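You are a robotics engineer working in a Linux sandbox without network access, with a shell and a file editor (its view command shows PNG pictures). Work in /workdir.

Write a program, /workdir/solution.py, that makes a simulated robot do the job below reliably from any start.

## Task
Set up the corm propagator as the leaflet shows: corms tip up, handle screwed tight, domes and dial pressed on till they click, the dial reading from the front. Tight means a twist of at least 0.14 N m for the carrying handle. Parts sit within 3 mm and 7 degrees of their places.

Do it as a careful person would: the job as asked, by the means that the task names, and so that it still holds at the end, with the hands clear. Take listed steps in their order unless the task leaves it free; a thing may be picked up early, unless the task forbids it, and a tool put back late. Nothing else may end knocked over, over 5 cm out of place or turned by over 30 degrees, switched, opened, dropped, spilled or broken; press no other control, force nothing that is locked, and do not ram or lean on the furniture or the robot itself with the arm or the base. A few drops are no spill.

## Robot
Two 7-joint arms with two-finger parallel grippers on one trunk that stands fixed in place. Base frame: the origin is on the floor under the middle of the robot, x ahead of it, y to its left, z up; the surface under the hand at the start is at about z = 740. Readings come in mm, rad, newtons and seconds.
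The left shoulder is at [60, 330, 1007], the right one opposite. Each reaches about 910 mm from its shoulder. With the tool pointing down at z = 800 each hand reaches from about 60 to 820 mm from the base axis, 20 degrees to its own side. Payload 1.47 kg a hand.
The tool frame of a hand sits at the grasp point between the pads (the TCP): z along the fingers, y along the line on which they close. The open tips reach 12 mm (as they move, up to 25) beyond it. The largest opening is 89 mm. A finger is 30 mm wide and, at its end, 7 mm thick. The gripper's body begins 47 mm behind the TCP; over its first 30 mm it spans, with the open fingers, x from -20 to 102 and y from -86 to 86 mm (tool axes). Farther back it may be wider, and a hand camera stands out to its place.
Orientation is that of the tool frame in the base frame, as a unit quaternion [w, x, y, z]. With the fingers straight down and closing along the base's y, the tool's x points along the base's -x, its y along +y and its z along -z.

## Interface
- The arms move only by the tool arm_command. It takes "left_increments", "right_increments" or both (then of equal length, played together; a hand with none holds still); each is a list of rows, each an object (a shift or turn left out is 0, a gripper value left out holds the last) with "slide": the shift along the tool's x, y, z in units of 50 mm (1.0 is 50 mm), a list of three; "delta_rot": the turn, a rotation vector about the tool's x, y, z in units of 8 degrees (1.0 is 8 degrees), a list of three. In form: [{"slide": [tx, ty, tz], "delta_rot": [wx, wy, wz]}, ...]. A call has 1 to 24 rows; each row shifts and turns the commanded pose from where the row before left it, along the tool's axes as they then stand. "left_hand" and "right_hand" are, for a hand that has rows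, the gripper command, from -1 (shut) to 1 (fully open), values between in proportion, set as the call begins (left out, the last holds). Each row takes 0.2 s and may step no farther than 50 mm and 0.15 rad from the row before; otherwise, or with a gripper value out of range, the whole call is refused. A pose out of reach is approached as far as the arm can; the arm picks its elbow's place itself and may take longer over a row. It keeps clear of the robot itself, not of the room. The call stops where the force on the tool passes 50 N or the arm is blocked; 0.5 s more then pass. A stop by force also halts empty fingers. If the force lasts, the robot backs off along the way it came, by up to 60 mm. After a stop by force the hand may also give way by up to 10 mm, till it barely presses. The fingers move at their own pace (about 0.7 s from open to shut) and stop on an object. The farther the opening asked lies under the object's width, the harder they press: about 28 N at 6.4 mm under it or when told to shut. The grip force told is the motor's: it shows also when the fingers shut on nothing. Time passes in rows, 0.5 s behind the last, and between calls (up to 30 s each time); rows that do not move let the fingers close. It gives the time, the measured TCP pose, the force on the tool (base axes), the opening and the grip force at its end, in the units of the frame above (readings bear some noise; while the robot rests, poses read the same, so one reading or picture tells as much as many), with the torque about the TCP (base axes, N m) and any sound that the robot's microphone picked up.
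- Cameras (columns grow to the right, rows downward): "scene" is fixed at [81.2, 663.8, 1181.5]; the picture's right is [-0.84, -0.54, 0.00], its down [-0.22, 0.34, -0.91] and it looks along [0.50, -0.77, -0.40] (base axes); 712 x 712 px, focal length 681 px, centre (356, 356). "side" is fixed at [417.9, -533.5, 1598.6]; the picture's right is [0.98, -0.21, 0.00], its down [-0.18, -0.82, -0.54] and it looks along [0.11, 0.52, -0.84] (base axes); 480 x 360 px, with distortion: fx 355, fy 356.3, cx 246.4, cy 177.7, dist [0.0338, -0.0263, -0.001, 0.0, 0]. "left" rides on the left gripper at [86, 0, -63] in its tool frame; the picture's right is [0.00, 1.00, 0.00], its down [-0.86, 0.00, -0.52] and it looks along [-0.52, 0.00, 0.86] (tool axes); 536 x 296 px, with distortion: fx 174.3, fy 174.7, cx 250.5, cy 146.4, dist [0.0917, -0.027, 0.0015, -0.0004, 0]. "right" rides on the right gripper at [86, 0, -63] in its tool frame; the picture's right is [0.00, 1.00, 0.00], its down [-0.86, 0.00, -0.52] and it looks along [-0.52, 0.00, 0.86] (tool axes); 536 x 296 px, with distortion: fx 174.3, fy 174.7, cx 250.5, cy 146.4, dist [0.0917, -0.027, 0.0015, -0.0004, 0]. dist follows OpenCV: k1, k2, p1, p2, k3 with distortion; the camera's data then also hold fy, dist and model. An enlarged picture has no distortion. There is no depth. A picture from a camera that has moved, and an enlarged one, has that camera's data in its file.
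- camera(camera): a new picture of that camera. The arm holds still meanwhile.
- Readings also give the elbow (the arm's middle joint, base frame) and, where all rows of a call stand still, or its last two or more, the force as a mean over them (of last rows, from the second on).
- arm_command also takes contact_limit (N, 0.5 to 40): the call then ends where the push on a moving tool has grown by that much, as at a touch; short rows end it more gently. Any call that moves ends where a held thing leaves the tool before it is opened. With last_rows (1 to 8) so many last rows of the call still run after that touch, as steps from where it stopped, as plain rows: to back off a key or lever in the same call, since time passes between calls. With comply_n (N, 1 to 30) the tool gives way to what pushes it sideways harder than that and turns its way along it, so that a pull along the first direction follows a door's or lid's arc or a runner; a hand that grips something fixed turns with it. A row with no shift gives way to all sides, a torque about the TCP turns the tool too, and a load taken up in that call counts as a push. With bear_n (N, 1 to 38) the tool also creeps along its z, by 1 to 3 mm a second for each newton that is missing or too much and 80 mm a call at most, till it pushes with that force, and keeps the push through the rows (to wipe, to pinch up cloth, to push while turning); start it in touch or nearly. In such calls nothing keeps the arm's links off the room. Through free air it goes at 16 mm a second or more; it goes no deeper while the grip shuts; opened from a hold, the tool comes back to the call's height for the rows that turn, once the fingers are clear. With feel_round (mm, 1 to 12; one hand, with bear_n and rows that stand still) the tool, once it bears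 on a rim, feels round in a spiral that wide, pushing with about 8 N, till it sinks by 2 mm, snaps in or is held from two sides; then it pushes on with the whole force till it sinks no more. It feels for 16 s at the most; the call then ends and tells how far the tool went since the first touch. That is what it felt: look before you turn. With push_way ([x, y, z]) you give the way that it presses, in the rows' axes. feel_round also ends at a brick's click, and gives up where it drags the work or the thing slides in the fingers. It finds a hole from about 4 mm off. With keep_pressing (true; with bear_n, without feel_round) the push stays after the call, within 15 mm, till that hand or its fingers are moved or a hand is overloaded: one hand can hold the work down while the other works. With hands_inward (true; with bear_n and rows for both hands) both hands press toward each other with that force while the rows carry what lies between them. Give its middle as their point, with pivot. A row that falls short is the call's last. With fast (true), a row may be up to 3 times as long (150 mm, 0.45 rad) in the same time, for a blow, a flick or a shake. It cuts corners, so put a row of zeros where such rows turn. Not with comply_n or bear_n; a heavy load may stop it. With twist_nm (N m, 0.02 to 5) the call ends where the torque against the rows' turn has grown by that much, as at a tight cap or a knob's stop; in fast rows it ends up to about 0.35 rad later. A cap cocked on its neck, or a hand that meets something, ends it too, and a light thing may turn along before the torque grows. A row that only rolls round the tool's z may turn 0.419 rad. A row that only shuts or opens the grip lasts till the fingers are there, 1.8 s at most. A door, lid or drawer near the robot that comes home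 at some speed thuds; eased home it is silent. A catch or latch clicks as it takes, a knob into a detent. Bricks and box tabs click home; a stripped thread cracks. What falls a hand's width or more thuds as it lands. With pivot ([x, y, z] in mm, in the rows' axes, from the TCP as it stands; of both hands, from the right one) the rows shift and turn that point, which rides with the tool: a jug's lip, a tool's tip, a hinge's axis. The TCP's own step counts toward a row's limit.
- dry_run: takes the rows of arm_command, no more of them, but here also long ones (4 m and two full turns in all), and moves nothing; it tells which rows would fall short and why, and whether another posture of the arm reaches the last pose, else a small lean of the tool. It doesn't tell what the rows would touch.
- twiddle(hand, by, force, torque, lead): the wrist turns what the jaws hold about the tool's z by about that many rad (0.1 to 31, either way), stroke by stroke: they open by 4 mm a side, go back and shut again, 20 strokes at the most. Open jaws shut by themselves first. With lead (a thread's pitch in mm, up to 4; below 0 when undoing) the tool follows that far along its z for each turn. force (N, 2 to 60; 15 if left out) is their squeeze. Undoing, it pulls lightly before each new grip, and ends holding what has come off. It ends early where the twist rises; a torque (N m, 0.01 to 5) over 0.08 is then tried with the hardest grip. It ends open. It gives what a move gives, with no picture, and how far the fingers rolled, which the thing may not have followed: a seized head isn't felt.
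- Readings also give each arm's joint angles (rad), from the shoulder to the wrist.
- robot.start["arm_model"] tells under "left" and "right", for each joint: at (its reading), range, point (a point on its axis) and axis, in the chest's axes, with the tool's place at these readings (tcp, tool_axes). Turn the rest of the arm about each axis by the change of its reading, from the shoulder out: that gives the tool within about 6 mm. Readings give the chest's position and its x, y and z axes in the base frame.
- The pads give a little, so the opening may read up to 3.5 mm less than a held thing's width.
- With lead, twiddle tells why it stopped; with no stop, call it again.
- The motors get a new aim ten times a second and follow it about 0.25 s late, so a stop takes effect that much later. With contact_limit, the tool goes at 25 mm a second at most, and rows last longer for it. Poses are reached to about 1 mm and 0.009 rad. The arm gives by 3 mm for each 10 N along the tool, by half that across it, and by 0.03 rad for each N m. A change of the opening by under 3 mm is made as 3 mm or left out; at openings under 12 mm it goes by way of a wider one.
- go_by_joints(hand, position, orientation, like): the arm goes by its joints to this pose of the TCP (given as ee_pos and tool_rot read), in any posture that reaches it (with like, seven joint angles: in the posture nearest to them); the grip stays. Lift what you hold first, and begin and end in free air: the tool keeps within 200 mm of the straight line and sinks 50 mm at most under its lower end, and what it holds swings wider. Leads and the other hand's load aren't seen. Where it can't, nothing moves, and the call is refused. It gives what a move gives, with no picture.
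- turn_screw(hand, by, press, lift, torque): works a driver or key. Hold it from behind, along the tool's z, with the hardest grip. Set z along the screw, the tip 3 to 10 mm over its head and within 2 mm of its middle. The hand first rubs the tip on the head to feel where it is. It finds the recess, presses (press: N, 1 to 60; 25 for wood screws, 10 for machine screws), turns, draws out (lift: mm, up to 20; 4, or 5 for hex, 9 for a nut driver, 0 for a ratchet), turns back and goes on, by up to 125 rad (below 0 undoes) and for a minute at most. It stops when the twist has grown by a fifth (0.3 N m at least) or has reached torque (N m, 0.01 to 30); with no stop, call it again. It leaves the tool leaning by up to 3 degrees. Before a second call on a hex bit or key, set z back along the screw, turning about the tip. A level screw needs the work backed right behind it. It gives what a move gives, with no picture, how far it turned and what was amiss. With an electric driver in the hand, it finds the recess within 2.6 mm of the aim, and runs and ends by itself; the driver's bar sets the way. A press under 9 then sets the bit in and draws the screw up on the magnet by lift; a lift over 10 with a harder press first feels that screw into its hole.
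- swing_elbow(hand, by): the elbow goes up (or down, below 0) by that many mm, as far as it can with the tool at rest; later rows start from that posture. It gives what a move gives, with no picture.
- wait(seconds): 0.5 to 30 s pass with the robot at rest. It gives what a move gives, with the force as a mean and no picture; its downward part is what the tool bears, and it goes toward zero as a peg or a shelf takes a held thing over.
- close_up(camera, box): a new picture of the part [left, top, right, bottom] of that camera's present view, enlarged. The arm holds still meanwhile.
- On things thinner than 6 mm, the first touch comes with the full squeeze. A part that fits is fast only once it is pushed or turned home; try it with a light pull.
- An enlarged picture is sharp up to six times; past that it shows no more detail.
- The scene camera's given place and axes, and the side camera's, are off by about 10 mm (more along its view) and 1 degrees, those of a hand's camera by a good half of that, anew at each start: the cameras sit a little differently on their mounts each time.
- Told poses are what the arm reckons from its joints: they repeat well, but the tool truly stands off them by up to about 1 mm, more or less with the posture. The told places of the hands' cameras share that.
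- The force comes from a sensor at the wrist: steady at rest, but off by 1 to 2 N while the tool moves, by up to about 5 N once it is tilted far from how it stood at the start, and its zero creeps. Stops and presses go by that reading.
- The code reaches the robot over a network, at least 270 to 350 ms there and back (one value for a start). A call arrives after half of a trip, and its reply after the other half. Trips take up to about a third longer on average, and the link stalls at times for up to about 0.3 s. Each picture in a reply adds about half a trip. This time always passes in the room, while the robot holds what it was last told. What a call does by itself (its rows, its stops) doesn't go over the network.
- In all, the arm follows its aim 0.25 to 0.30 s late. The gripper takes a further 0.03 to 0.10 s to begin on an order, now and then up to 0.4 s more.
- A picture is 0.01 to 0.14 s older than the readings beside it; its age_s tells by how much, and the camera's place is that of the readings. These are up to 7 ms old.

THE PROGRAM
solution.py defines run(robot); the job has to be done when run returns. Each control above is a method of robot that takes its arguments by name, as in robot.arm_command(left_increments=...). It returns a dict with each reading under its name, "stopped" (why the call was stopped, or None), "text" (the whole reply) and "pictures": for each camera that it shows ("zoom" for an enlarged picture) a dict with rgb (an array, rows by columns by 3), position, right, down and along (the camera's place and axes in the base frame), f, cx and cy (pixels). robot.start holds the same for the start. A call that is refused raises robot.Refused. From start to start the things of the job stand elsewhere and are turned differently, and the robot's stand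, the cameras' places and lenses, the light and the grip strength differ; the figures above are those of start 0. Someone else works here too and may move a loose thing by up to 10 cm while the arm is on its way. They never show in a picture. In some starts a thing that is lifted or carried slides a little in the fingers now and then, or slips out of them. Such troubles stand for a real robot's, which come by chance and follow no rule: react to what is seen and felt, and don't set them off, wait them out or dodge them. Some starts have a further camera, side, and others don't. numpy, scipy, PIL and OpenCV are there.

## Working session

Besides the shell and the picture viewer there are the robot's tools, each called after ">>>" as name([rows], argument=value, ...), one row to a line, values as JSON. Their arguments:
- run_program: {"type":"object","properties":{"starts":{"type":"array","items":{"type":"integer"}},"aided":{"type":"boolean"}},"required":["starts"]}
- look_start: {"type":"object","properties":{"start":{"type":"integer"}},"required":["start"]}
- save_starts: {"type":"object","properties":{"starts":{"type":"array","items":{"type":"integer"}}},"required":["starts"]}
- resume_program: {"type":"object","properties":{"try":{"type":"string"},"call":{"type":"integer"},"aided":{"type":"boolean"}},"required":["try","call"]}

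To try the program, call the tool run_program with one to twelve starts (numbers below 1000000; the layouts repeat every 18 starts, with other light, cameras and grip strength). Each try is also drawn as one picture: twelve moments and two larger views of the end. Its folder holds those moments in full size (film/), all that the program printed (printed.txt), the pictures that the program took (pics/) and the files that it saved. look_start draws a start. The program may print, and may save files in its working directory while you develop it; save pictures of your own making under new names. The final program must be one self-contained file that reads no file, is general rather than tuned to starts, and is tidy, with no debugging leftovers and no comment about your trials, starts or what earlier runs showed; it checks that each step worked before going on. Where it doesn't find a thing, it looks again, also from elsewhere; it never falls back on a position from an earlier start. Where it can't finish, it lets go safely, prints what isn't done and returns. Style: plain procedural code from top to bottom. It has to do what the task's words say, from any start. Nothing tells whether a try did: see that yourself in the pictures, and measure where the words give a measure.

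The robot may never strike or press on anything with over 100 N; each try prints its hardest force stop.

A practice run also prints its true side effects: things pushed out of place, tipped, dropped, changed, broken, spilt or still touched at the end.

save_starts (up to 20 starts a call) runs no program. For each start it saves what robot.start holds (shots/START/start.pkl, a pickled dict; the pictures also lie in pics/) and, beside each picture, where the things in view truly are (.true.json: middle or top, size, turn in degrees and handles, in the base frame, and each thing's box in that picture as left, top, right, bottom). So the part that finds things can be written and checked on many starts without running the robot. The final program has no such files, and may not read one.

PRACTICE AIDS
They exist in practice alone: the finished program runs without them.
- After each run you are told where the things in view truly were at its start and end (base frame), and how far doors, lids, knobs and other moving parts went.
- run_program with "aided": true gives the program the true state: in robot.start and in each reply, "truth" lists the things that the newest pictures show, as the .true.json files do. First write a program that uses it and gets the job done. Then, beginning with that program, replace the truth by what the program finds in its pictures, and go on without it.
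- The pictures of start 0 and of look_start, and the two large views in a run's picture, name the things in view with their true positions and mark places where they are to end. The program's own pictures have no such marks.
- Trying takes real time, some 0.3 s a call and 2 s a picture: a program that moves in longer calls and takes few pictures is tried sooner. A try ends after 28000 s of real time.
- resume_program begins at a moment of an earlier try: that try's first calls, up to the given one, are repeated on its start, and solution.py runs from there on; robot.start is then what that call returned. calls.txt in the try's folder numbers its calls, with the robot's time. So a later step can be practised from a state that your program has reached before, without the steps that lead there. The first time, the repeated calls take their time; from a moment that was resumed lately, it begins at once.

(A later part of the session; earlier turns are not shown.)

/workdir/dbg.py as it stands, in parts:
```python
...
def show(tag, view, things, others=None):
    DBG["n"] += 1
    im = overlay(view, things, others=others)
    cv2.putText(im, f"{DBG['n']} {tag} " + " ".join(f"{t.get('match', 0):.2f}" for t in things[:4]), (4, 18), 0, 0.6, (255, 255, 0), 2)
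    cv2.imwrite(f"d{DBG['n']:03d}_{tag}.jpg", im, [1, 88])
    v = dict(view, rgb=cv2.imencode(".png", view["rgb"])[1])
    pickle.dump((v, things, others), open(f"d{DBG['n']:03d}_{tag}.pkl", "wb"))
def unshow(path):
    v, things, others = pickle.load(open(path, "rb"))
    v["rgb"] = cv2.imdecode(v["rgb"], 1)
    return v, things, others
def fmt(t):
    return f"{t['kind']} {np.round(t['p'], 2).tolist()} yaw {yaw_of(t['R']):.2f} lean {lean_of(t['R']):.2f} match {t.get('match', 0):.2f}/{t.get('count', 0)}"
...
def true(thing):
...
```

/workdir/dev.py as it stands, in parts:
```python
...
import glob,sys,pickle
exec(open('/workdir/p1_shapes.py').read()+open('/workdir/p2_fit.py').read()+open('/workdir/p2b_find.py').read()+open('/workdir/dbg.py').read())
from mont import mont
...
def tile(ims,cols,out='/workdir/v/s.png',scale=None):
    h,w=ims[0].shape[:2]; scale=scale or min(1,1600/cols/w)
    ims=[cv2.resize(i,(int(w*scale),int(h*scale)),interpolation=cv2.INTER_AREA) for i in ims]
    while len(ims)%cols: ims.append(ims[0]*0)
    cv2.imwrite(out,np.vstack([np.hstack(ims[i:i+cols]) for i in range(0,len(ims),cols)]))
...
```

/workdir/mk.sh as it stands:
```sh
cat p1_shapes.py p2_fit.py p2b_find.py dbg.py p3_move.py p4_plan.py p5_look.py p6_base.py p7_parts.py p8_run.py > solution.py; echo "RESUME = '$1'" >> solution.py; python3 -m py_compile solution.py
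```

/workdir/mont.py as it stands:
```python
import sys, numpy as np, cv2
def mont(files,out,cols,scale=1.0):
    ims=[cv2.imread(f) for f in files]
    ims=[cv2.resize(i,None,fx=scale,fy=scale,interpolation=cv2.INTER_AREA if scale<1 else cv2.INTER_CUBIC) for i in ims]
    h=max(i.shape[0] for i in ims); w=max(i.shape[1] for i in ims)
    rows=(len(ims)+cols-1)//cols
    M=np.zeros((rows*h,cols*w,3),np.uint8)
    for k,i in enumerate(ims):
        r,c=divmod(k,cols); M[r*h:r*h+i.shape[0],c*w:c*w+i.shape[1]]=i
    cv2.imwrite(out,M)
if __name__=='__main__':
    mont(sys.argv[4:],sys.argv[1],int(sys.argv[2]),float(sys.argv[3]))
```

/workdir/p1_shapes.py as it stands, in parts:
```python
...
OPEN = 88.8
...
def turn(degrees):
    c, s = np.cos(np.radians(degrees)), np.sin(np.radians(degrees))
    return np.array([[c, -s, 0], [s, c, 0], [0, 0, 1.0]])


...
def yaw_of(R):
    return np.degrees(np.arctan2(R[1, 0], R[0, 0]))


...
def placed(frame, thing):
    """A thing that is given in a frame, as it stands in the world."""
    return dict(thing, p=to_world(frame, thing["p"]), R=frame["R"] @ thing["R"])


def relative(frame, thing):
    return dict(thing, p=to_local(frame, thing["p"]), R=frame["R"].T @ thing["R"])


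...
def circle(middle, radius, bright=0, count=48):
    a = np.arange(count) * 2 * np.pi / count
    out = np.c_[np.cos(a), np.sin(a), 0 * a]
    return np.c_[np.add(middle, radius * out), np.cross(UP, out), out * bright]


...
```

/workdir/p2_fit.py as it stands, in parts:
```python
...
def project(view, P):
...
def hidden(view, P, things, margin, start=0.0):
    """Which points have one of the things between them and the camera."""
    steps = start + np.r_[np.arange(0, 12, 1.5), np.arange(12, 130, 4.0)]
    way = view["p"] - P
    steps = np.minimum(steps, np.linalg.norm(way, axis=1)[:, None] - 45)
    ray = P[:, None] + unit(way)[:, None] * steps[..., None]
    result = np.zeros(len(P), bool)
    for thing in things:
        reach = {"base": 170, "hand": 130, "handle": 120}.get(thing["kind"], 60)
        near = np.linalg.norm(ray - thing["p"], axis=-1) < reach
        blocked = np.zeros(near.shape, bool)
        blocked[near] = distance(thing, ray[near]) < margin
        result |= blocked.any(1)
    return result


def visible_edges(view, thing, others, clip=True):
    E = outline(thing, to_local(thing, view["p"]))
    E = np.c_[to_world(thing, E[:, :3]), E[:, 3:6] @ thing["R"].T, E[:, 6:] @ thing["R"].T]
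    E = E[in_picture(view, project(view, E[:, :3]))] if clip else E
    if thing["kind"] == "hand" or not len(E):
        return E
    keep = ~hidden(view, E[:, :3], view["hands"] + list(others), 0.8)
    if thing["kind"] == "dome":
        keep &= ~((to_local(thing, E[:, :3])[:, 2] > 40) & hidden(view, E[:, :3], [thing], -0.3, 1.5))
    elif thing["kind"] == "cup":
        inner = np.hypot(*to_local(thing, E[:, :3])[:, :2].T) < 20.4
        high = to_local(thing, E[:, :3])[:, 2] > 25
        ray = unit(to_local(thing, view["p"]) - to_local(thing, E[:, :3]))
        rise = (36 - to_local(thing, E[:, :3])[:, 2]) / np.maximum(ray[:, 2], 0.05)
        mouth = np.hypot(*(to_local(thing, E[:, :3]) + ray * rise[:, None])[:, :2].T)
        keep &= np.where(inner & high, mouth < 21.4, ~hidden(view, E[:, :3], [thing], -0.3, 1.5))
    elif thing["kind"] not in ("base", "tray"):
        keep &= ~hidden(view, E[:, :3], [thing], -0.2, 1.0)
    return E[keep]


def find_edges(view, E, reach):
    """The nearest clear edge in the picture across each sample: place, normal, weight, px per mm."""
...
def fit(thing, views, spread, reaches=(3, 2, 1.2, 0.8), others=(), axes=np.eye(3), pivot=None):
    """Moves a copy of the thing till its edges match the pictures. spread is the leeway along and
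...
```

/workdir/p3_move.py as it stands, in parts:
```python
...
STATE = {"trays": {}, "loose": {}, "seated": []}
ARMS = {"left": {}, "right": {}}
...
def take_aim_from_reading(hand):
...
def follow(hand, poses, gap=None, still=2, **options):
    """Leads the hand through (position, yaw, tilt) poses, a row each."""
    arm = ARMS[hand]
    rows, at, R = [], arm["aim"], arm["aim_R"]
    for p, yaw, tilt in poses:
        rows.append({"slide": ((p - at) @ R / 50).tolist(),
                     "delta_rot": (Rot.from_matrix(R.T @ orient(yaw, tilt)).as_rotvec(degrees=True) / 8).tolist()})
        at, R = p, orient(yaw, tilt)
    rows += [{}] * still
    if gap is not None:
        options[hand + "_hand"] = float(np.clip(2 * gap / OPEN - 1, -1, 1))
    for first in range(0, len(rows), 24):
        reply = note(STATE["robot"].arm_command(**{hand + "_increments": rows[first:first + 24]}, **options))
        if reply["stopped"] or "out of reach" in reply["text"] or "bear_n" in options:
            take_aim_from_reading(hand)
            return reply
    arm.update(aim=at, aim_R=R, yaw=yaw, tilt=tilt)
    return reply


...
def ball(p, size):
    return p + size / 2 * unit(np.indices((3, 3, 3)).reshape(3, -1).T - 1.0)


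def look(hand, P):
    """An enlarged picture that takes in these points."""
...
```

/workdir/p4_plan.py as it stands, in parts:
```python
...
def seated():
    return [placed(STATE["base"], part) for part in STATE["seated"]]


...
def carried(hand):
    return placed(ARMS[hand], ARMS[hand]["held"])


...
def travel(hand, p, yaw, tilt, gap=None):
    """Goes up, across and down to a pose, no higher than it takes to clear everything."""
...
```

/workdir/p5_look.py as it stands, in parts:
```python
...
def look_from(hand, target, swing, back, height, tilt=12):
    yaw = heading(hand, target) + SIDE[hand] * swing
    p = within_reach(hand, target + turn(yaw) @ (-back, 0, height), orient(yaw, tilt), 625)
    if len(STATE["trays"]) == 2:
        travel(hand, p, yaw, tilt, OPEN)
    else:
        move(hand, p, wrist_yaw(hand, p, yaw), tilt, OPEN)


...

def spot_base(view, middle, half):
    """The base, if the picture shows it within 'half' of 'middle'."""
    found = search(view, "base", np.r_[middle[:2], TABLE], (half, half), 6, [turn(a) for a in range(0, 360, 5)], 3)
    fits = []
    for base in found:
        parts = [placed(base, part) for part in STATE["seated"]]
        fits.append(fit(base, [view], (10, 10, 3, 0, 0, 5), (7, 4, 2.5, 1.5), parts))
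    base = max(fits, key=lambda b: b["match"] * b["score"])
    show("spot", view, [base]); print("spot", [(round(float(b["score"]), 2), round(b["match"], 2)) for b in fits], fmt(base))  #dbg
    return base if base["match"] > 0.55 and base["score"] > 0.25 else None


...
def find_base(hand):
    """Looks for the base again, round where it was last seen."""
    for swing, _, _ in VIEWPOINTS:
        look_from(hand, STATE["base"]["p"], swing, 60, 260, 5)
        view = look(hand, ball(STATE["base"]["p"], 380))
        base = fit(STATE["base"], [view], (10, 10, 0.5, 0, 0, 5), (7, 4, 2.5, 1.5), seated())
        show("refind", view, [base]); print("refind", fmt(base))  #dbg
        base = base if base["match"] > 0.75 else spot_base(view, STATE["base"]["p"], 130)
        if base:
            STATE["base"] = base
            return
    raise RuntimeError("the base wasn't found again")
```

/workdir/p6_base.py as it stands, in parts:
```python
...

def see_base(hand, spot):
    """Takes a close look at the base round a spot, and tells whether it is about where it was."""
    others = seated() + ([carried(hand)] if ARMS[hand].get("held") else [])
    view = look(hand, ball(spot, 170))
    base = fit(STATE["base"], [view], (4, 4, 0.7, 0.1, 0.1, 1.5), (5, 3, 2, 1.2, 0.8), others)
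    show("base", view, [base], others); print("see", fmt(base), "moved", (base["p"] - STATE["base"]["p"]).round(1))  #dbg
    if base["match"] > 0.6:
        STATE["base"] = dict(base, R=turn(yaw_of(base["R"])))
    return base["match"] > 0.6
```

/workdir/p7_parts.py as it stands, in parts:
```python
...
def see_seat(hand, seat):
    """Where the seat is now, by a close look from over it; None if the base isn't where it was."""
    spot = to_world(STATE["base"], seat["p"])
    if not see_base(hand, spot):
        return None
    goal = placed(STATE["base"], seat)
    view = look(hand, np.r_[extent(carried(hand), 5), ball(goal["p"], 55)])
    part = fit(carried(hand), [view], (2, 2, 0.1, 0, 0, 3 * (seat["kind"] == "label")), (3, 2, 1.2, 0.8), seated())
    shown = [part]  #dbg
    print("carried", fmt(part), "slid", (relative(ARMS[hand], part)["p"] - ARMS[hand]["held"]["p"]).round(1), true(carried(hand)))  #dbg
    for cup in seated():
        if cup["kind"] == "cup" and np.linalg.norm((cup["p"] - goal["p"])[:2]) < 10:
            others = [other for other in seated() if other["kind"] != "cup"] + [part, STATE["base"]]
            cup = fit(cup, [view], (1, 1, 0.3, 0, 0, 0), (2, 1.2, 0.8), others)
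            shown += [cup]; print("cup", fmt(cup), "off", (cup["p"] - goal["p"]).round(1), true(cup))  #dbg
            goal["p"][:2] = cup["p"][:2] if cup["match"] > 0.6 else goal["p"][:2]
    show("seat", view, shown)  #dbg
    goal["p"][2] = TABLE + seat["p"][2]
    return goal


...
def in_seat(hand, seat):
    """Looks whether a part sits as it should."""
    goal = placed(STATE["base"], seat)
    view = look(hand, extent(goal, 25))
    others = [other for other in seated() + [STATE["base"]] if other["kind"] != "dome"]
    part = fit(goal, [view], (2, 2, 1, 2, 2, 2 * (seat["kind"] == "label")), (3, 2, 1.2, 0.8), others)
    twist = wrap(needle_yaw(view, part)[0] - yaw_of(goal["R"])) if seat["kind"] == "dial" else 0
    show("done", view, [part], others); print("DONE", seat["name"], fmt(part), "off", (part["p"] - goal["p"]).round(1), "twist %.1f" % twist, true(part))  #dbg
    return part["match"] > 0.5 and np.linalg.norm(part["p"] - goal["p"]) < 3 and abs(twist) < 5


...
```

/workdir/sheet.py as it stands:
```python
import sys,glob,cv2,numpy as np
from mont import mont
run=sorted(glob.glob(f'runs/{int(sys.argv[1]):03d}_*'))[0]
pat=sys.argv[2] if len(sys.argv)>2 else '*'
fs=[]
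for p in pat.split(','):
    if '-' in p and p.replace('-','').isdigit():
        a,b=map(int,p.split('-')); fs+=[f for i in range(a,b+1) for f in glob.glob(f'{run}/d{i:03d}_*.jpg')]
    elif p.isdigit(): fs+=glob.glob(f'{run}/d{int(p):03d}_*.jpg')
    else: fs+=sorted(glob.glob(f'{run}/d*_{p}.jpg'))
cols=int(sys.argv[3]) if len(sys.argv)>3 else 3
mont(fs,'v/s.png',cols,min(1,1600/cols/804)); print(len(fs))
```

```bash
cd /workdir; grep -v "   travel" runs/023_start10/printed.txt | sed -e 's/j3,7.*stopped in row/ STOP row/' -e 's/ T \[[^]]*\]//' | cut -c1-190; python3 sheet.py 23 base,seat 4
```

```text
CHECKPOINT 0 138.2
===== handle [ 0.  0. 16.] 138.2
    dome [ 626. -304.  744.] 0.61 0.86 False 1
plan handle 26.9 (array([ 505., -334.,  744.]), ('right', 0, np.float64(330.0), np.float64(13.00074724667926)))
hover handle 0.74 handle [505.24, -334.6, 744.0] yaw 90.00 lean 0.00 match 0.98/204 moved [ 0.2 -0.2 -0. ] 
   shut 166.8 [505.0, -335.4, 861.4] e [-0.2, -0.8, 0.2] yaw -30.0 F [-0.2, 0.1, 0.5] gap 29.6 27.4 j3,7 -1.107 -2.773  []
shut handle [504.96, -335.19, 744.0] yaw 90.00 lean 0.00 match 0.93/175 in hand [  0.14   0.16 117.4 ] 
see base [532.65, 0.57, 738.9] yaw -89.08 lean 0.06 match 0.99/582 moved [ 0.2 -0.2 -0.4]
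carried handle [531.99, -0.25, 782.59] yaw 132.54 lean 0.16 match 0.91/175 slid [-0.1 -0.   0. ] 
   lower [0.1 0.2 5.1] 188.2 [533.1, 0.9, 878.5] e [0.0, 0.0, 0.0] yaw 12.7 F [-0.4, -0.1, 0.3] gap 29.6 27.7  STOP row 11 (right hand): the force on the tool changed by as much as was asked
   rolled [0.3 0.3 4.4] 195.9 [532.8, 1.0, 877.8] e [0.0, 0.0, 0.0] yaw -166.9 F [-3.8, -1.3, 3.6] gap 29.6 28.2 j3,7 -1.084 -0.058  []
   pulled 197.5 [532.7, 1.0, 877.8] e [0.0, 0.0, 0.0] yaw -166.8 F [-0.6, -0.3, 0.1] gap 29.6 28.2  STOP row 4 (right hand): the force on the tool changed by as much as was asked; the  []
   twiddle 239.5 [532.3, 0.7, 874.8] e [0.0, 0.0, 0.0] yaw -314.4 F [-0.1, 0.1, 0.2] gap 43.9 0.1 j3,7 -0.728 2.691  ['fingers rolled: 12.008', 'strokes: 5']
   twiddle 294.2 [533.0, 1.0, 873.5] e [0.0, 0.0, 0.0] yaw -170.2 F [0.0, 0.1, 0.4] gap 44.5 0.0 j3,7 -0.093 0.422 the twist at the wrist rose to the torque asked for ['fingers rolled: 9.826
refind base [531.56, 0.55, 739.65] yaw -90.40 lean 0.00 match 0.93/617
base from [516.6   0.7 -90.4] to [ 5.176e+02 -2.000e-01 -9.000e+01] 2
CHECKPOINT 1 306.6
===== dial [  0. -90.  16.] 306.6
    dome [ 697. -288.  744.] 0.61 0.84 False 2
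    dome [ 627. -304.  744.] 0.60 0.90 False 1
plan dial 19.0 (array([ 558., -317.,  744.]), ('right', 0, np.float64(-31.135962555297937), np.float64(-30.397513040032734)))
hover dial 0.90 dial [558.63, -317.47, 743.97] yaw -91.60 lean 0.00 match 0.95/134 moved [ 0.3 -0.5 -0. ] 
   shut 326.6 [559.1, -317.6, 776.7] e [0.5, -0.1, -0.2] yaw -31.6 F [-0.5, 0.2, 0.4] gap 33.5 27.8 j3,7 -0.084 -2.597  []
shut dial [558.71, -317.4, 743.93] yaw -92.04 lean 0.00 match 0.92/106 in hand [5.200e-01 1.000e-02 3.277e+01] 
see base [532.35, 0.51, 739.15] yaw -90.59 lean 0.11 match 0.85/442 moved [ 0.8 -0.  -0.5]
carried dial [441.37, 2.02, 775.73] yaw -90.98 lean 0.16 match 0.80/110 slid [0.9 0.5 0. ] 
   lower [-0.2  0.2  2.1] 349.3 [442.6, 1.5, 790.9] e [0.0, 0.0, 0.0] yaw -30.1 F [-0.1, 0.5, 0.5] gap 33.1 28.4  STOP row 8 (right hand): the force on the tool changed by as much as was ask
   lower [0.1 0.7 0.9] 352.7 [442.9, 2.0, 789.7] e [0.0, 0.0, 0.0] yaw -30.1 F [-0.8, -0.4, 2.0] gap 33.1 28.4  STOP row 12 (right hand): the force on the tool changed by as much as was aske
DONE dial dial [442.82, 2.04, 755.63] yaw -90.59 lean 0.12 match 0.96/107 off [0.5 0.6 0.5] twist 1.4 
CHECKPOINT 2 357.9
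===== cup [45. 42. 16.] 357.9
plan cup 23.6 (array([700., 268., 744.]), ('left', 5, np.float64(380.0), np.float64(129.41269628913727)))
hover cup 0.78 cup [701.16, 268.7, 743.95] yaw 90.00 lean 0.00 match 0.98/210 moved [ 0.7  0.9 -0. ] TRUE-EST [-0.2, -0.7, 0.0] yaw -94.0 tilt 0
   shut 386.1 [701.2, 268.5, 790.8] e [0.3, -0.1, 0.5] yaw 20.0 F [-0.2, 0.0, 0.4] gap 46.8 27.4 j3,7 0.202 -2.543  []
shut cup [701.45, 268.6, 743.94] yaw 90.00 lean 0.00 match 0.98/186 in hand [ 3.79  0.15 46.7 ] TRUE-EST [-0.5, -0.6, 0.1] yaw -94.0 tilt 0
see base [532.6, 1.34, 739.36] yaw -90.78 lean 0.05 match 0.82/327 moved [0.2 0.8 0.2]
carried cup [574.89, -44.77, 780.44] yaw -160.40 lean 0.33 match 0.98/157 slid [-0.  -0.1  0. ] TRUE-EST [0.1, -0.3, 0.6] yaw 15.0 tilt 0
   lower [ 0.6 -0.3 -0.4] 412.0 [574.9, -44.5, 802.5] e [0.0, 0.0, 0.0] yaw 129.5 F [-0.2, -0.2, 0.6] gap 46.8 27.8  STOP row 14 (left hand): the force on the tool changed by as much as was 
DONE cup cup [574.72, -44.51, 755.87] yaw -90.78 lean 0.14 match 0.99/187 off [ 0.7 -0.3  0.5] twist 0.0 TRUE-EST [0.3, -0.5, 0.1] yaw 15.0 tilt 0
CHECKPOINT 3 417.1
===== cup [-45.  42.  16.] 417.1
plan cup 24.2 (array([618., 274., 744.]), ('left', 5, np.float64(380.0), np.float64(229.2157319488028)))
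hover cup 0.84 cup [618.4, 274.59, 743.94] yaw 90.00 lean 0.00 match 1.00/210 moved [ 0.2  0.5 -0.1] TRUE-EST [-0.4, -0.6, 0.1] yaw -94.0 tilt 0
   shut 440.6 [618.3, 274.4, 790.2] e [0.2, -0.1, -0.1] yaw 20.0 F [-0.2, -0.1, 0.3] gap 46.8 27.8 j3,7 -0.094 -2.676  []
shut cup [618.68, 274.61, 743.9] yaw 90.00 lean 0.00 match 0.99/186 in hand [ 3.72 -0.05 46.15] TRUE-EST [0.3, -0.6, 0.1] yaw -94.0 tilt 0
see base [532.69, 1.16, 739.56] yaw -90.70 lean 0.08 match 0.75/281 moved [ 0.1 -0.2  0.2]
carried cup [575.62, 46.15, 780.78] yaw -60.98 lean 0.41 match 0.99/157 slid [-0. -0.  0.] TRUE-EST [0.4, -0.0, 0.2] yaw 115.0 tilt 0
   lower [ 0.9 -0.2 -0. ] 465.0 [576.2, 45.6, 802.3] e [0.0, 0.0, 0.0] yaw 229.0 F [-0.3, -0.1, 0.6] gap 46.8 27.5  STOP row 15 (left hand): the force on the tool changed by as much as was a
DONE cup cup [575.89, 45.17, 755.87] yaw -90.70 lean 0.03 match 0.99/187 off [ 0.7 -0.5  0.3] twist 0.0 TRUE-EST [0.1, 0.8, 0.1] yaw 115.0 tilt 0
CHECKPOINT 4 470.2
===== cup [ 45. -42.  16.] 470.2
plan cup 22.0 (array([624., 364., 744.]), ('left', 0, np.float64(390.0), np.float64(49.30270599585275)))
hover cup 0.81 cup [624.79, 364.18, 743.96] yaw 90.00 lean 0.00 match 0.99/209 moved [ 0.8  0.7 -0. ] TRUE-EST [0.2, -0.2, 0.0] yaw -94.0 tilt 0
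   shut 495.9 [624.6, 364.0, 789.1] e [-0.2, -0.2, -0.0] yaw 30.0 F [-0.3, -0.2, 0.1] gap 45.6 27.3 j3,7 -0.559 -2.958  []
shut cup [625.27, 364.44, 743.95] yaw 90.00 lean 0.00 match 0.98/178 in hand [-0.93 -0.17 45.14] TRUE-EST [-0.3, -0.4, 0.0] yaw -94.0 tilt 0
see base [533.51, 1.23, 739.26] yaw -90.88 lean 0.02 match 0.70/278 moved [ 0.8  0.1 -0.3]
carried cup [491.51, -44.39, 780.45] yaw 109.52 lean 0.16 match 0.98/157 slid [-0. -0.  0.] TRUE-EST [-0.4, -0.6, 0.5] yaw -74.0 tilt 0
   lower [0.2 0.  0.2] 519.5 [490.5, -43.8, 801.3] e [0.0, 0.0, 0.0] yaw 49.5 F [-0.3, -0.1, 0.2] gap 45.6 27.5  STOP row 14 (left hand): the force on the tool changed by as much as was aske
DONE cup cup [490.79, -43.31, 756.11] yaw -90.88 lean 0.22 match 1.00/191 off [-0.  -0.2  0.9] twist 0.0 TRUE-EST [0.1, -0.7, -0.1] yaw -74.0 tilt 0
CHECKPOINT 5 524.6
===== cup [-45. -42.  16.] 524.6
plan cup 21.2 (array([707., 357., 744.]), ('left', 0, np.float64(390.0), np.float64(-60.87575189323738)))
hover cup 0.81 cup [707.91, 358.51, 743.99] yaw 90.00 lean 0.00 match 0.99/209 moved [ 0.6  1.4 -0. ] TRUE-EST [0.1, -0.5, 0.0] yaw -94.0 tilt 0
   shut 545.4 [708.1, 359.1, 789.6] e [0.2, 0.6, 0.5] yaw 30.0 F [-0.6, -0.1, -0.1] gap 45.6 28.2 j3,7 -0.661 -2.978  []
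shut cup [707.81, 359.06, 743.99] yaw 90.00 lean 0.00 match 0.97/179 in hand [ 0.18  0.09 45.61] TRUE-EST [-0.8, -0.1, 0.0] yaw -94.0 tilt 0
see base [532.44, 0.6, 739.56] yaw -90.91 lean 0.05 match 0.80/226 moved [-1.1 -0.6  0.3]
carried cup [492.91, 47.31, 781.08] yaw -0.83 lean 0.31 match 0.95/158 slid [ 0. -0.  0.] TRUE-EST [0.0, -0.4, -0.1] yaw 175.0 tilt 0
   lower [ 0.5 -0.3 -0.1] 575.7 [491.8, 45.9, 801.5] e [0.0, 0.0, 0.0] yaw 299.1 F [-0.4, 0.0, 0.6] gap 45.6 27.7  STOP row 15 (left hand): the force on the tool changed by as much as was as
DONE cup cup [491.23, 46.57, 755.94] yaw -90.91 lean 0.06 match 1.00/191 off [0.1 0.3 0.4] twist 0.0 TRUE-EST [-0.2, 0.4, 0.1] yaw 175.0 tilt 0
CHECKPOINT 6 581.0
===== pale corm [45. 42. 41.] 581.0
   unwound 600.7 [339.6, 429.5, 1009.8] e [0.0, 0.0, 0.0] yaw 50.1 F [-0.6, 0.0, 0.0] gap 61.6 0.0 j3,7 -0.209 -2.473  []
plan corm 26.3 (array([528., 300., 744.]), ('left', 0, np.float64(330.0), np.float64(109.09377995142526)))
hover pale corm 0.68 corm [528.4, 299.59, 744.0] yaw 90.00 lean 0.00 match 0.90/63 moved [ 0.6 -0.4 -0. ] TRUE-EST [-0.4, 0.4, 0.0] yaw -94.0 tilt 0
   shut 630.4 [528.9, 299.1, 781.5] e [0.5, -0.5, 0.0] yaw 330.0 F [-0.3, 0.2, 0.3] gap 15.2 27.3 j3,7 0.028 2.693  []
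shut corm [528.15, 299.89, 744.0] yaw 90.00 lean 0.00 match 0.62/40 in hand [ 1.17  0.19 37.5 ] TRUE-EST [-0.2, 0.1, 0.0] yaw -94.0 tilt 0
see base [533.39, 1.27, 739.21] yaw -90.93 lean 0.05 match 0.54/262 moved [ 0.9  0.7 -0.3]
refind base [532.83, 0.54, 739.61] yaw -90.75 lean 0.00 match 0.70/311
spot [(0.61, 0.68), (0.45, 0.41), (0.44, 0.38)] base [532.73, 0.59, 739.76] yaw -90.77 lean 0.00 match 0.68/289
Traceback (most recent call last):
  File "solution.py", line 1230, in run
    fit_part(name, spot)
    ~~~~~~~~^^^^^^^^^^^^
  File "solution.py", line 1184, in fit_part
    raise RuntimeError("the %s didn't go in" % name)
RuntimeError: the pale corm didn't go in
13
```

View /workdir/v/s.png

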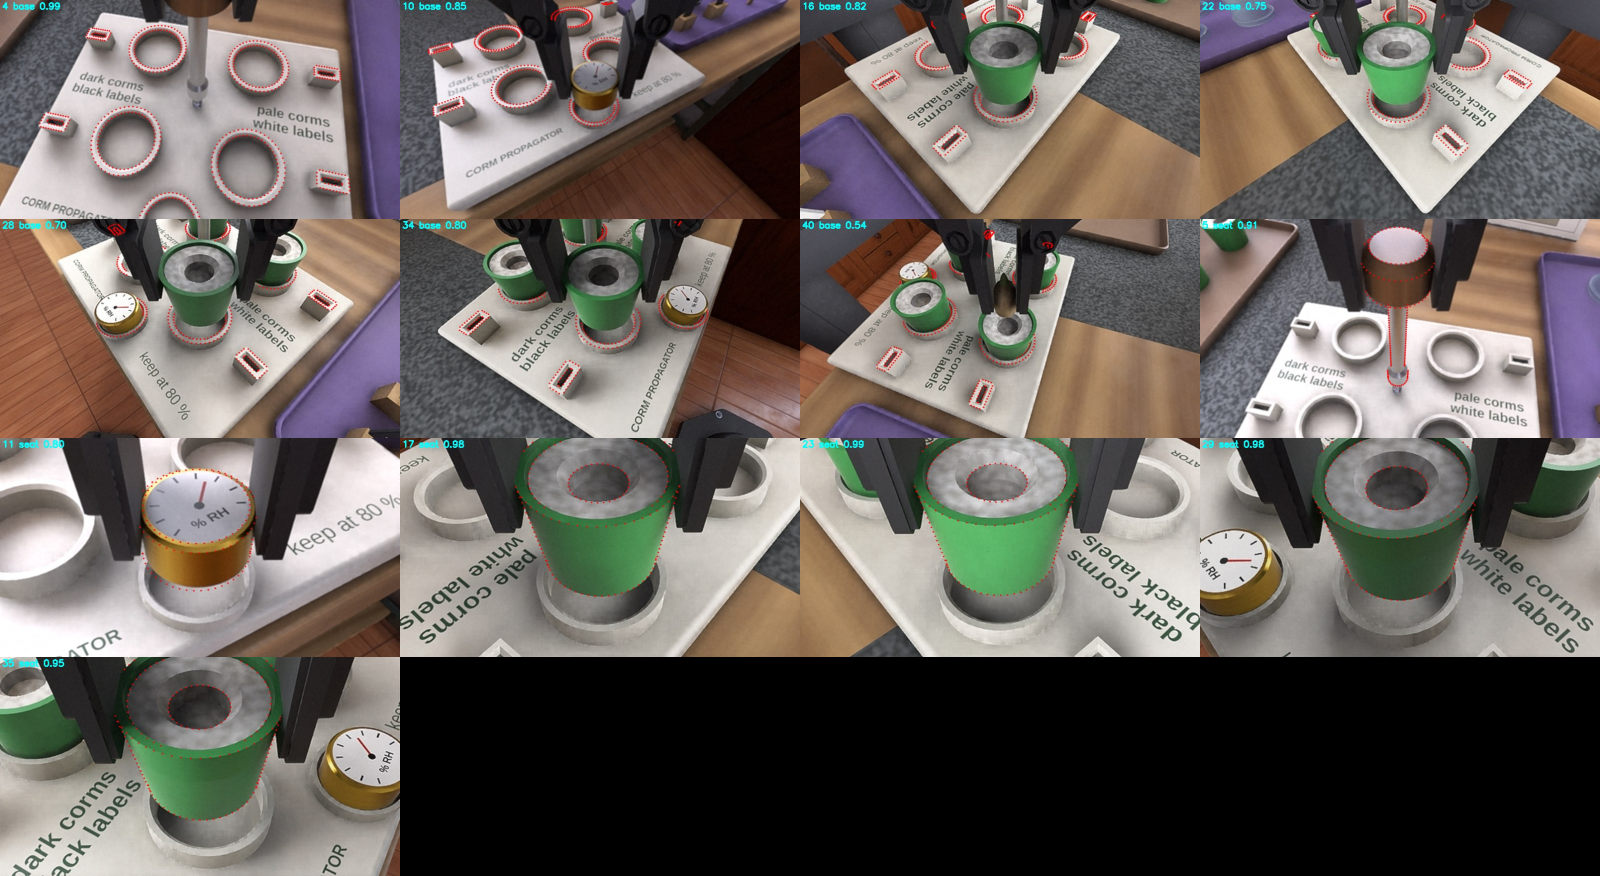

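```bash
cd /workdir && cat >> dev.py <<'E'
def goodbad(view, t, others, k=2, reach=0.8):
    im = cv2.resize(np.ascontiguousarray(view["rgb"][..., ::-1]), None, fx=k, fy=k, interpolation=cv2.INTER_CUBIC)
    E = visible_edges(view, t, others or [])
    f,n,w,s = find_edges(view,E,reach); uv=project(view,E[:,:3])
    g = w*(np.abs(((uv-f)*n).sum(1)/s) < np.maximum(.5,.8/s))
    for u,x in zip(uv,g):
        cv2.circle(im, (int(((u[0] + .5) * k - .5) * 16), int(((u[1] + .5) * k - .5) * 16)), 22, (255*x, 0, 255*(1-x)), -1, cv2.LINE_AA, 4)
    return np.ascontiguousarray(im[::-1, ::-1])
def shot(run,s,n): return unshow(glob.glob(f'/workdir/runs/{run:03d}_start{s}/d{n:03d}_*.pkl')[0])
E
cat > t1.py <<'E'
from dev import *
ims=[]
for n in (40,28):
    v,t,o=shot(23,10,n); ims.append(goodbad(v,t[0],o))
tile(ims,1)
E
python3 t1.py
```

```text
(no output)
```

View /workdir/v/s.png

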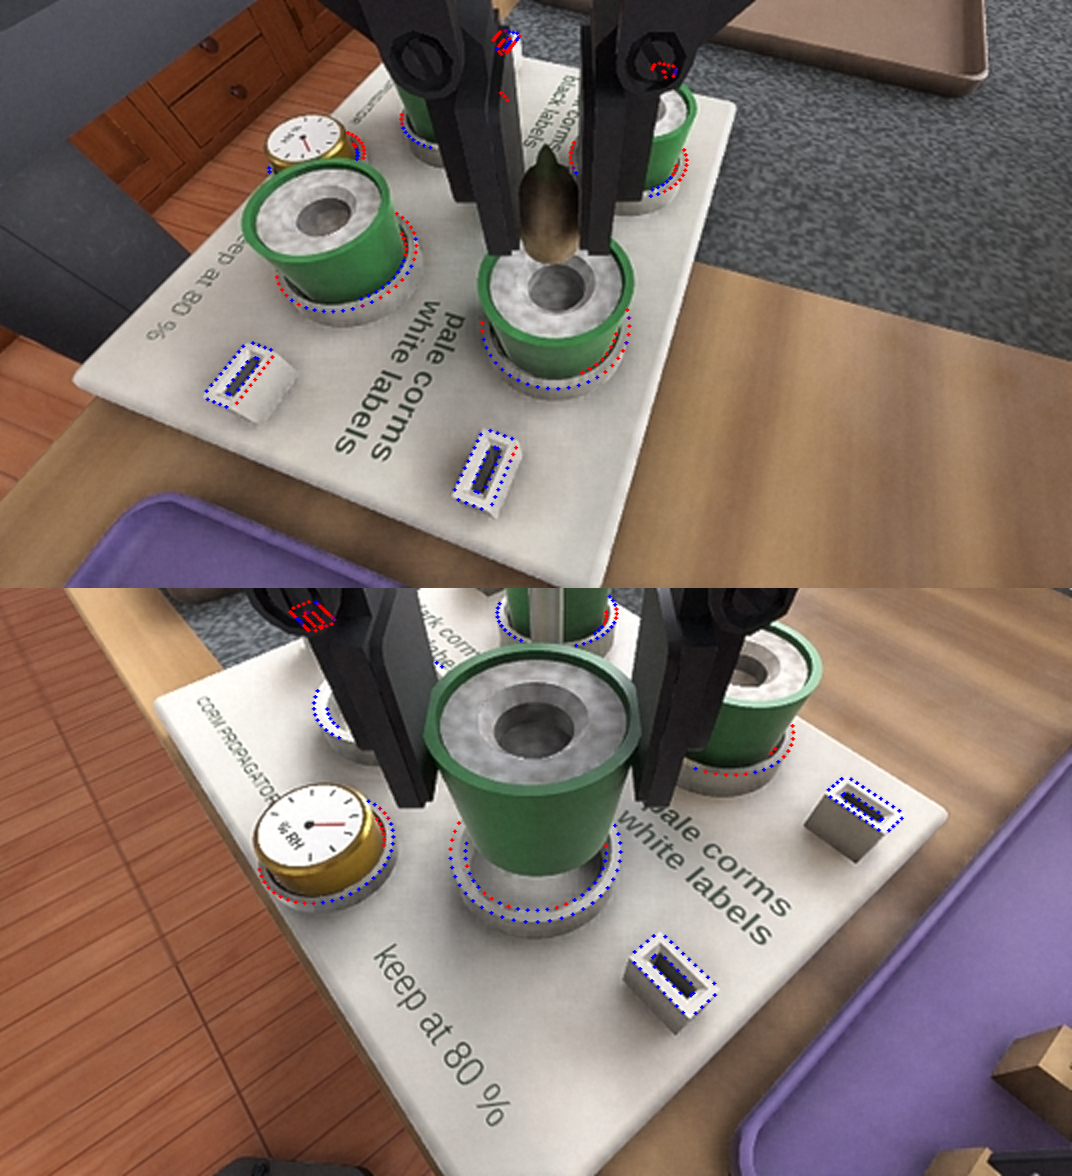

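```bash
cd /workdir && cat > ed.py <<'E'
def sub(f,a,b):
    s=open(f).read(); assert s.count(a)==1,(f,a,s.count(a)); open(f,'w').write(s.replace(a,b))
def cut(f,a,b,new):
    s=open(f).read(); i=s.index(a); j=s.index(b,i) if b else len(s); open(f,'w').write(s[:i]+new+s[j:])
E
python3 - <<'E'
from ed import *
sub('p2_fit.py','np.arange(12, 130, 4.0)]','np.arange(12, 130, 4.0), np.arange(130, 300, 8.0)]')
sub('p2_fit.py','''def visible_edges(view, thing, others, clip=True):
''','''def visible_edges(view, thing, others, clip=True):
    if thing.get("parts"):
        whole = [dict(thing, parts=[])] + [placed(thing, part) for part in thing["parts"]]
        return np.vstack([visible_edges(view, one, [other for other in whole if other is not one] + list(others))
                          for one in whole if one["kind"] not in ("handle", "corm")])
''')
sub('p5_look.py','''    fits = []
    for base in found:
        parts = [placed(base, part) for part in STATE["seated"]]
        fits.append(fit(base, [view], (10, 10, 3, 0, 0, 5), (7, 4, 2.5, 1.5), parts))
''','''    fits = [fit_base(base, view, (10, 10, 3, 0, 0, 5), (7, 4, 2.5, 1.5)) for base in found]
''')
sub('p5_look.py','''def spot_base(''','''def fit_base(base, view, spread, reaches):
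    """Fits the base together with the parts that sit on it."""
    held = [carried(hand) for hand in ARMS if ARMS[hand].get("held")]
    base = fit(dict(base, parts=STATE["seated"]), [view], spread, reaches, held)
    return dict(base, R=turn(yaw_of(base["R"])))


def spot_base(''')
sub('p5_look.py','''fit(STATE["base"], [view], (10, 10, 0.5, 0, 0, 5), (7, 4, 2.5, 1.5), seated())''','''fit_base(STATE["base"], view, (10, 10, 0.5, 0, 0, 5), (7, 4, 2.5, 1.5))''')
sub('p5_look.py','''        travel(hand, p, yaw, tilt, OPEN)''','''        held = ARMS[hand].get("held")
        travel(hand, p, yaw, ARMS[hand]["tilt"] if held else tilt, None if held else OPEN)''')
cut('p6_base.py','def see_base',None,'''def see_base(hand, spot):
    """Takes a close look at the base round a spot, and tells whether it is about where it was."""
    view = look(hand, ball(spot, 160))
    base = fit_base(STATE["base"], view, (4, 4, 0.7, 0, 0, 1.5), (5, 3, 2, 1.2, 0.8))
    show("base", view, [base], [carried(hand)] if ARMS[hand].get("held") else []); print("see", fmt(base), "moved", (base["p"] - STATE["base"]["p"]).round(1))  #dbg
    if base["match"] > 0.55:
        STATE["base"] = base
    return base["match"] > 0.55
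''')
sub('p3_move.py','''        if reply["stopped"] or "out of reach" in reply["text"] or "bear_n" in options:
            take_aim_from_reading(hand)
            return reply
    arm.update(aim=at, aim_R=R, yaw=yaw, tilt=tilt)
''','''        if reply["stopped"] or "out of reach" in reply["text"]:
            take_aim_from_reading(hand)
            return reply
    arm.update(aim=at, aim_R=R, yaw=yaw, tilt=tilt)
    if "bear_n" in options:
        take_aim_from_reading(hand)
''')
sub('p7_parts.py','''    others = [other for other in seated() + [STATE["base"]] if other["kind"] != "dome"]''','''    others = seated() + [STATE["base"]]''')
E
cat > t1.py <<'E'
from dev import *
import time
for n in (40,28,34,22,10):
    v,t,o=shot(23,10,n); b=t[0]
    parts=[relative(b,x) for x in o if "origin" not in x]; held=[x for x in o if "origin" in x]
    t0=time.time(); r=fit(dict(b,parts=parts),[v],(4,4,.7,0,0,1.5),(5,3,2,1.2,.8),held); print(fmt(b),'\n',fmt(r),time.time()-t0)
    for d in ((8,0,0),(0,15,0),(25,25,0),(0,90,0)):
        r=fit(dict(b,parts=parts,p=b["p"]+d),[v],(4,4,.7,0,0,1.5),(5,3,2,1.2,.8),held); print('    ',d,(r["p"]-b["p"]).round(1),round(r["match"],2))
E
python3 t1.py
cat > cp.py <<'E'
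import sys,re
run,tag=sys.argv[1:3]
t=[float(l.split()[-1]) for l in open(f'runs/{run}/printed.txt') if l.startswith(f'CHECKPOINT {tag} ')][0]
print([l.split()[0] for l in open(f'runs/{run}/calls.txt') if l[0].isdigit() and float(l.split()[1])<=t+0.05][-1])
E
python3 cp.py 023_start10 6; head -3 runs/023_start10/calls.txt
```

```text
base [533.39, 1.27, 739.21] yaw -90.93 lean 0.05 match 0.54/262 
 base [534.56, 1.65, 739.32] yaw -90.75 lean 0.05 match 0.77/662 0.8618991374969482
     (8, 0, 0) [ 6.   0.3 -0.8] 0.4
     (0, 15, 0) [ 1.1 14.3  0.7] 0.39
     (25, 25, 0) [24.3 26.1 -0.9] 0.36
     (0, 90, 0) [ 2.  90.2  0.4] 0.56
base [533.51, 1.23, 739.26] yaw -90.88 lean 0.02 match 0.70/278 
 base [533.94, 1.14, 739.16] yaw -91.04 lean 0.02 match 0.81/422 0.4973113536834717
     (8, 0, 0) [ 9.   1.7 -0.2] 0.43
     (0, 15, 0) [-0.1 14.4  1. ] 0.33
     (25, 25, 0) [25.2 24.2 -1.8] 0.39
     (0, 90, 0) [ 0.8 89.   0.7] 0.42
base [532.44, 0.6, 739.56] yaw -90.91 lean 0.05 match 0.80/226 
 base [531.87, 0.51, 740.12] yaw -90.99 lean 0.05 match 0.84/469 0.6384398937225342
     (8, 0, 0) [ 8.1 -1.6 -0.3] 0.39
     (0, 15, 0) [ 0.1 16.   0.9] 0.41
     (25, 25, 0) [24.6 24.9 -0.2] 0.36
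     (0, 90, 0) [-0.1 90.   1. ] 0.45
base [532.69, 1.16, 739.56] yaw -90.70 lean 0.08 match 0.75/281 
 base [533.04, 1.28, 739.78] yaw -90.61 lean 0.08 match 0.77/322 0.4463944435119629
     (8, 0, 0) [ 6.1  0.  -0.6] 0.3
     (0, 15, 0) [ 1.6 16.5  0.7] 0.35
     (25, 25, 0) [23.  24.7  0.1] 0.34
     (0, 90, 0) [ 1.2 90.3  0.3] 0.4
base [532.35, 0.51, 739.15] yaw -90.59 lean 0.11 match 0.85/442 
 base [532.34, 0.49, 739.14] yaw -90.61 lean 0.11 match 0.87/394 0.21561527252197266
     (8, 0, 0) [ 3.4  0.5 -0.6] 0.48
     (0, 15, 0) [ 0.5 15.5  0.5] 0.31
     (25, 25, 0) [25.9 25.1 -0. ] 0.3
     (0, 90, 0) [ 0.6 89.8  0.4] 0.53
253
1 2.5 s arm_command
2 5.2 s arm_command
3 8.2 s arm_command
```

```bash
cd /workdir && python3 - <<'E'
from ed import *
s=open('p6_base.py').read().replace('base["match"] > 0.55','base["match"] > 0.65'); open('p6_base.py','w').write(s)
cut('p7_parts.py','    for cup in seated():','    show("seat"','''    cups = [cup for cup in seated() if cup["kind"] == "cup" and np.linalg.norm((cup["p"] - goal["p"])[:2]) < 10]
    holder = cups[0] if cups else dict(STATE["base"], parts=[])
    others = [other for other in seated() if not cups or np.linalg.norm((other["p"] - holder["p"])) > 1]
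    near = fit(holder, [view], (1, 1, 0.2, 0, 0, 0), (2, 1.2, 0.8), others + [part] + [STATE["base"]] * len(cups))
    shown += [near]; print("near", fmt(near), "off", (near["p"] - holder["p"]).round(1), true(near))  #dbg
    goal["p"] += (near["p"] - holder["p"]) * (near["match"] > 0.5)
''')
E
sh mk.sh 023_start10/cp_6.pkl
```

```text
(no output)
```

>>> resume_program(try="023_start10", call=253, aided=true)

```text
start 10: the program ran to its end; ended at 1363 s after 378 calls; force stops 0; side effects: none; picture: runs/024_start10/film.png
truly, at the start (base frame, mm): propagator base middle [630.0, 9.0, 756.0], turned 87.0 degrees; green cup middle [623.0, 360.0, 762.0], turned -94.0 degrees; dark corm middle [533.0, 399.0, 761.0], turned -94.0 degrees; black corm label middle [510.0, -185.0, 769.0], turned -90.0 degrees; green cup middle [617.0, 270.0, 762.0], turned -94.0 degrees; pale corm middle [530.0, 347.0, 761.0], turned -94.0 degrees; white corm label middle [553.0, -185.0, 769.0], turned -90.0 degrees; green cup middle [705.0, 354.0, 762.0], turned -94.0 degrees; dark corm middle [523.0, 243.0, 761.0], turned -94.0 degrees; black corm label middle [510.0, -250.0, 769.0], turned -90.0 degrees; green cup middle [700.0, 264.0, 762.0], turned -94.0 degrees; pale corm middle [526.0, 295.0, 761.0], turned -94.0 degrees; white corm label middle [553.0, -250.0, 769.0], turned -90.0 degrees; clear dome middle [627.0, -215.0, 770.0], turned -90.0 degrees; clear dome middle [627.0, -305.0, 770.0], turned -90.0 degrees; clear dome middle [710.0, -215.0, 770.0], turned -90.0 degrees
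truly, at the end (base frame, mm): propagator base middle [518.0, 1.0, 756.0], turned -91.0 degrees; green cup middle [491.0, -44.0, 774.0], turned -74.0 degrees; dark corm middle [493.0, 46.0, 798.0], turned 115.0 degrees; black corm label middle [576.0, 101.0, 781.0], turned -91.0 degrees; green cup middle [576.0, 46.0, 774.0], turned 115.0 degrees; pale corm middle [491.0, -44.0, 798.0], turned -105.0 degrees; white corm label middle [573.0, -100.0, 781.0], turned -91.0 degrees; green cup middle [492.0, 46.0, 774.0], turned 176.0 degrees; dark corm middle [576.0, 46.0, 798.0], turned 136.0 degrees; black corm label middle [491.0, 101.0, 781.0], turned -91.0 degrees; green cup middle [575.0, -44.0, 774.0], turned 16.0 degrees; pale corm middle [575.0, -44.0, 798.0], turned 45.0 degrees; white corm label middle [490.0, -99.0, 781.0], turned -91.0 degrees; clear dome middle [491.0, -44.0, 812.0], turned -70.0 degrees; clear dome middle [576.0, 46.0, 812.0], turned -111.0 degrees; clear dome middle [492.0, 46.0, 812.0], turned -38.0 degrees
49.6, 996.4] e [-0.6, -0.5, 1.4] yaw -265.3 F [-0.8, 0.8, -0.1] T [-0.1, -0.1, 0.01] gap 15.6 0.0 j3,7 0.51 1.646  []
   travel 1309.0 [506.0, -250.2, 843.7] e [-0.7, -1.1, 1.2] yaw -265.3 F [-0.9, 0.7, 0.0] T [-0.09, -0.12, 0.0] gap 15.6 0.1 j3,7 0.618 1.778  []
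hover black label 0.53 label [507.43, -246.33, 743.99] yaw 92.30 lean 0.00 match 0.83/128 moved [ 0.7  2.7 -0. ] TRUE-EST [0.6, -3.7, 0.0] yaw -90.0 tilt 0
   shut 1320.1 [507.0, -246.5, 802.5] e [-0.4, -0.2, 0.0] yaw -267.7 F [-0.7, 1.1, 0.2] T [-0.15, -0.14, 0.01] gap 2.9 24.6 j3,7 0.565 1.901  []
shut label [506.57, -245.58, 743.99] yaw 93.46 lean 0.00 match 0.70/45 in hand [-1.44  0.39 58.5 ] TRUE-EST [0.4, -4.4, 0.0] yaw -88.0 tilt 1
   travel 1325.0 [507.0, -245.7, 948.6] e [-0.4, 0.6, -0.2] yaw -267.7 F [-1.2, 0.7, -0.4] T [-0.09, -0.16, 0.0] gap 2.9 25.1 j3,7 0.595 1.71  []
   travel 1328.7 [491.7, 101.1, 946.7] e [1.0, 1.3, -2.1] yaw -270.1 F [-0.9, 0.9, 0.0] T [-0.14, -0.11, -0.01] gap 2.9 25.5 j3,7 0.737 2.606  []
   travel 1330.7 [491.2, 100.3, 843.2] e [0.5, 0.5, -1.6] yaw -270.1 F [-1.0, 0.8, 0.0] T [-0.1, -0.13, 0.0] gap 2.9 24.6 j3,7 0.686 2.662  []
see base [533.81, 1.6, 739.38] yaw -90.09 lean 0.00 match 0.79/448 moved [1.7 0.4 0.1]
carried label [491.2, 98.62, 784.69] yaw 90.03 lean 0.12 match 0.97/65 slid [ 2.7 -0.3  0. ] TRUE-EST [1.1, -4.3, 0.3] yaw -91.0 tilt 1
near base [533.03, 0.59, 739.31] yaw -90.09 lean 0.00 match 0.85/31 off [-0.8 -1.  -0.1] TRUE-EST [-15.0, 0.4, 16.7] yaw -91.0 tilt 0
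   lower [-0.1  0.5 15.4] 1342.3 [491.5, 100.0, 829.9] e [0.0, 0.0, 0.0] yaw -271.2 F [-1.0, 0.5, 0.2] T [-0.05, -0.13, 0.01] gap 2.9 24.4 j3,7 0.665 2.677 stopped in row 6 (right hand): the force on the tool changed by as much as was asked; the  []
   felt -0.4 1347.1 [492.5, 103.0, 814.1] e [0.0, 0.0, 0.0] yaw -271.0 F [-1.5, -0.2, 1.4] T [-0.05, -0.12, 0.01] gap 2.9 25.0 j3,7 0.651 2.665 stopped in row 3 (right hand): it sank and bears again, or is held from two sides; the com ['the right tool went since the first touch: [0.6, 2.9, -15.8]']
DONE black label label [492.45, 101.19, 755.01] yaw -87.73 lean 2.00 match 0.91/74 off [ 0.5 -0.5 -0.4] twist 0.0 TRUE-EST [-0.9, -0.9, 1.0] yaw -91.0 tilt 4
   travel 1355.1 [492.5, 103.5, 1010.3] e [0.0, 0.5, 0.3] yaw -271.0 F [-1.2, 0.7, -0.3] T [-0.1, -0.16, 0.01] gap 16.0 0.1 j3,7 0.724 2.573  []
   travel 1363.2 [339.9, -430.0, 1009.4] e [-0.1, 0.0, -0.6] yaw -50.0 F [-1.0, 0.7, 0.2] T [-0.09, -0.13, 0.0] gap 16.0 0.0 j3,7 -0.204 -2.494  []
```

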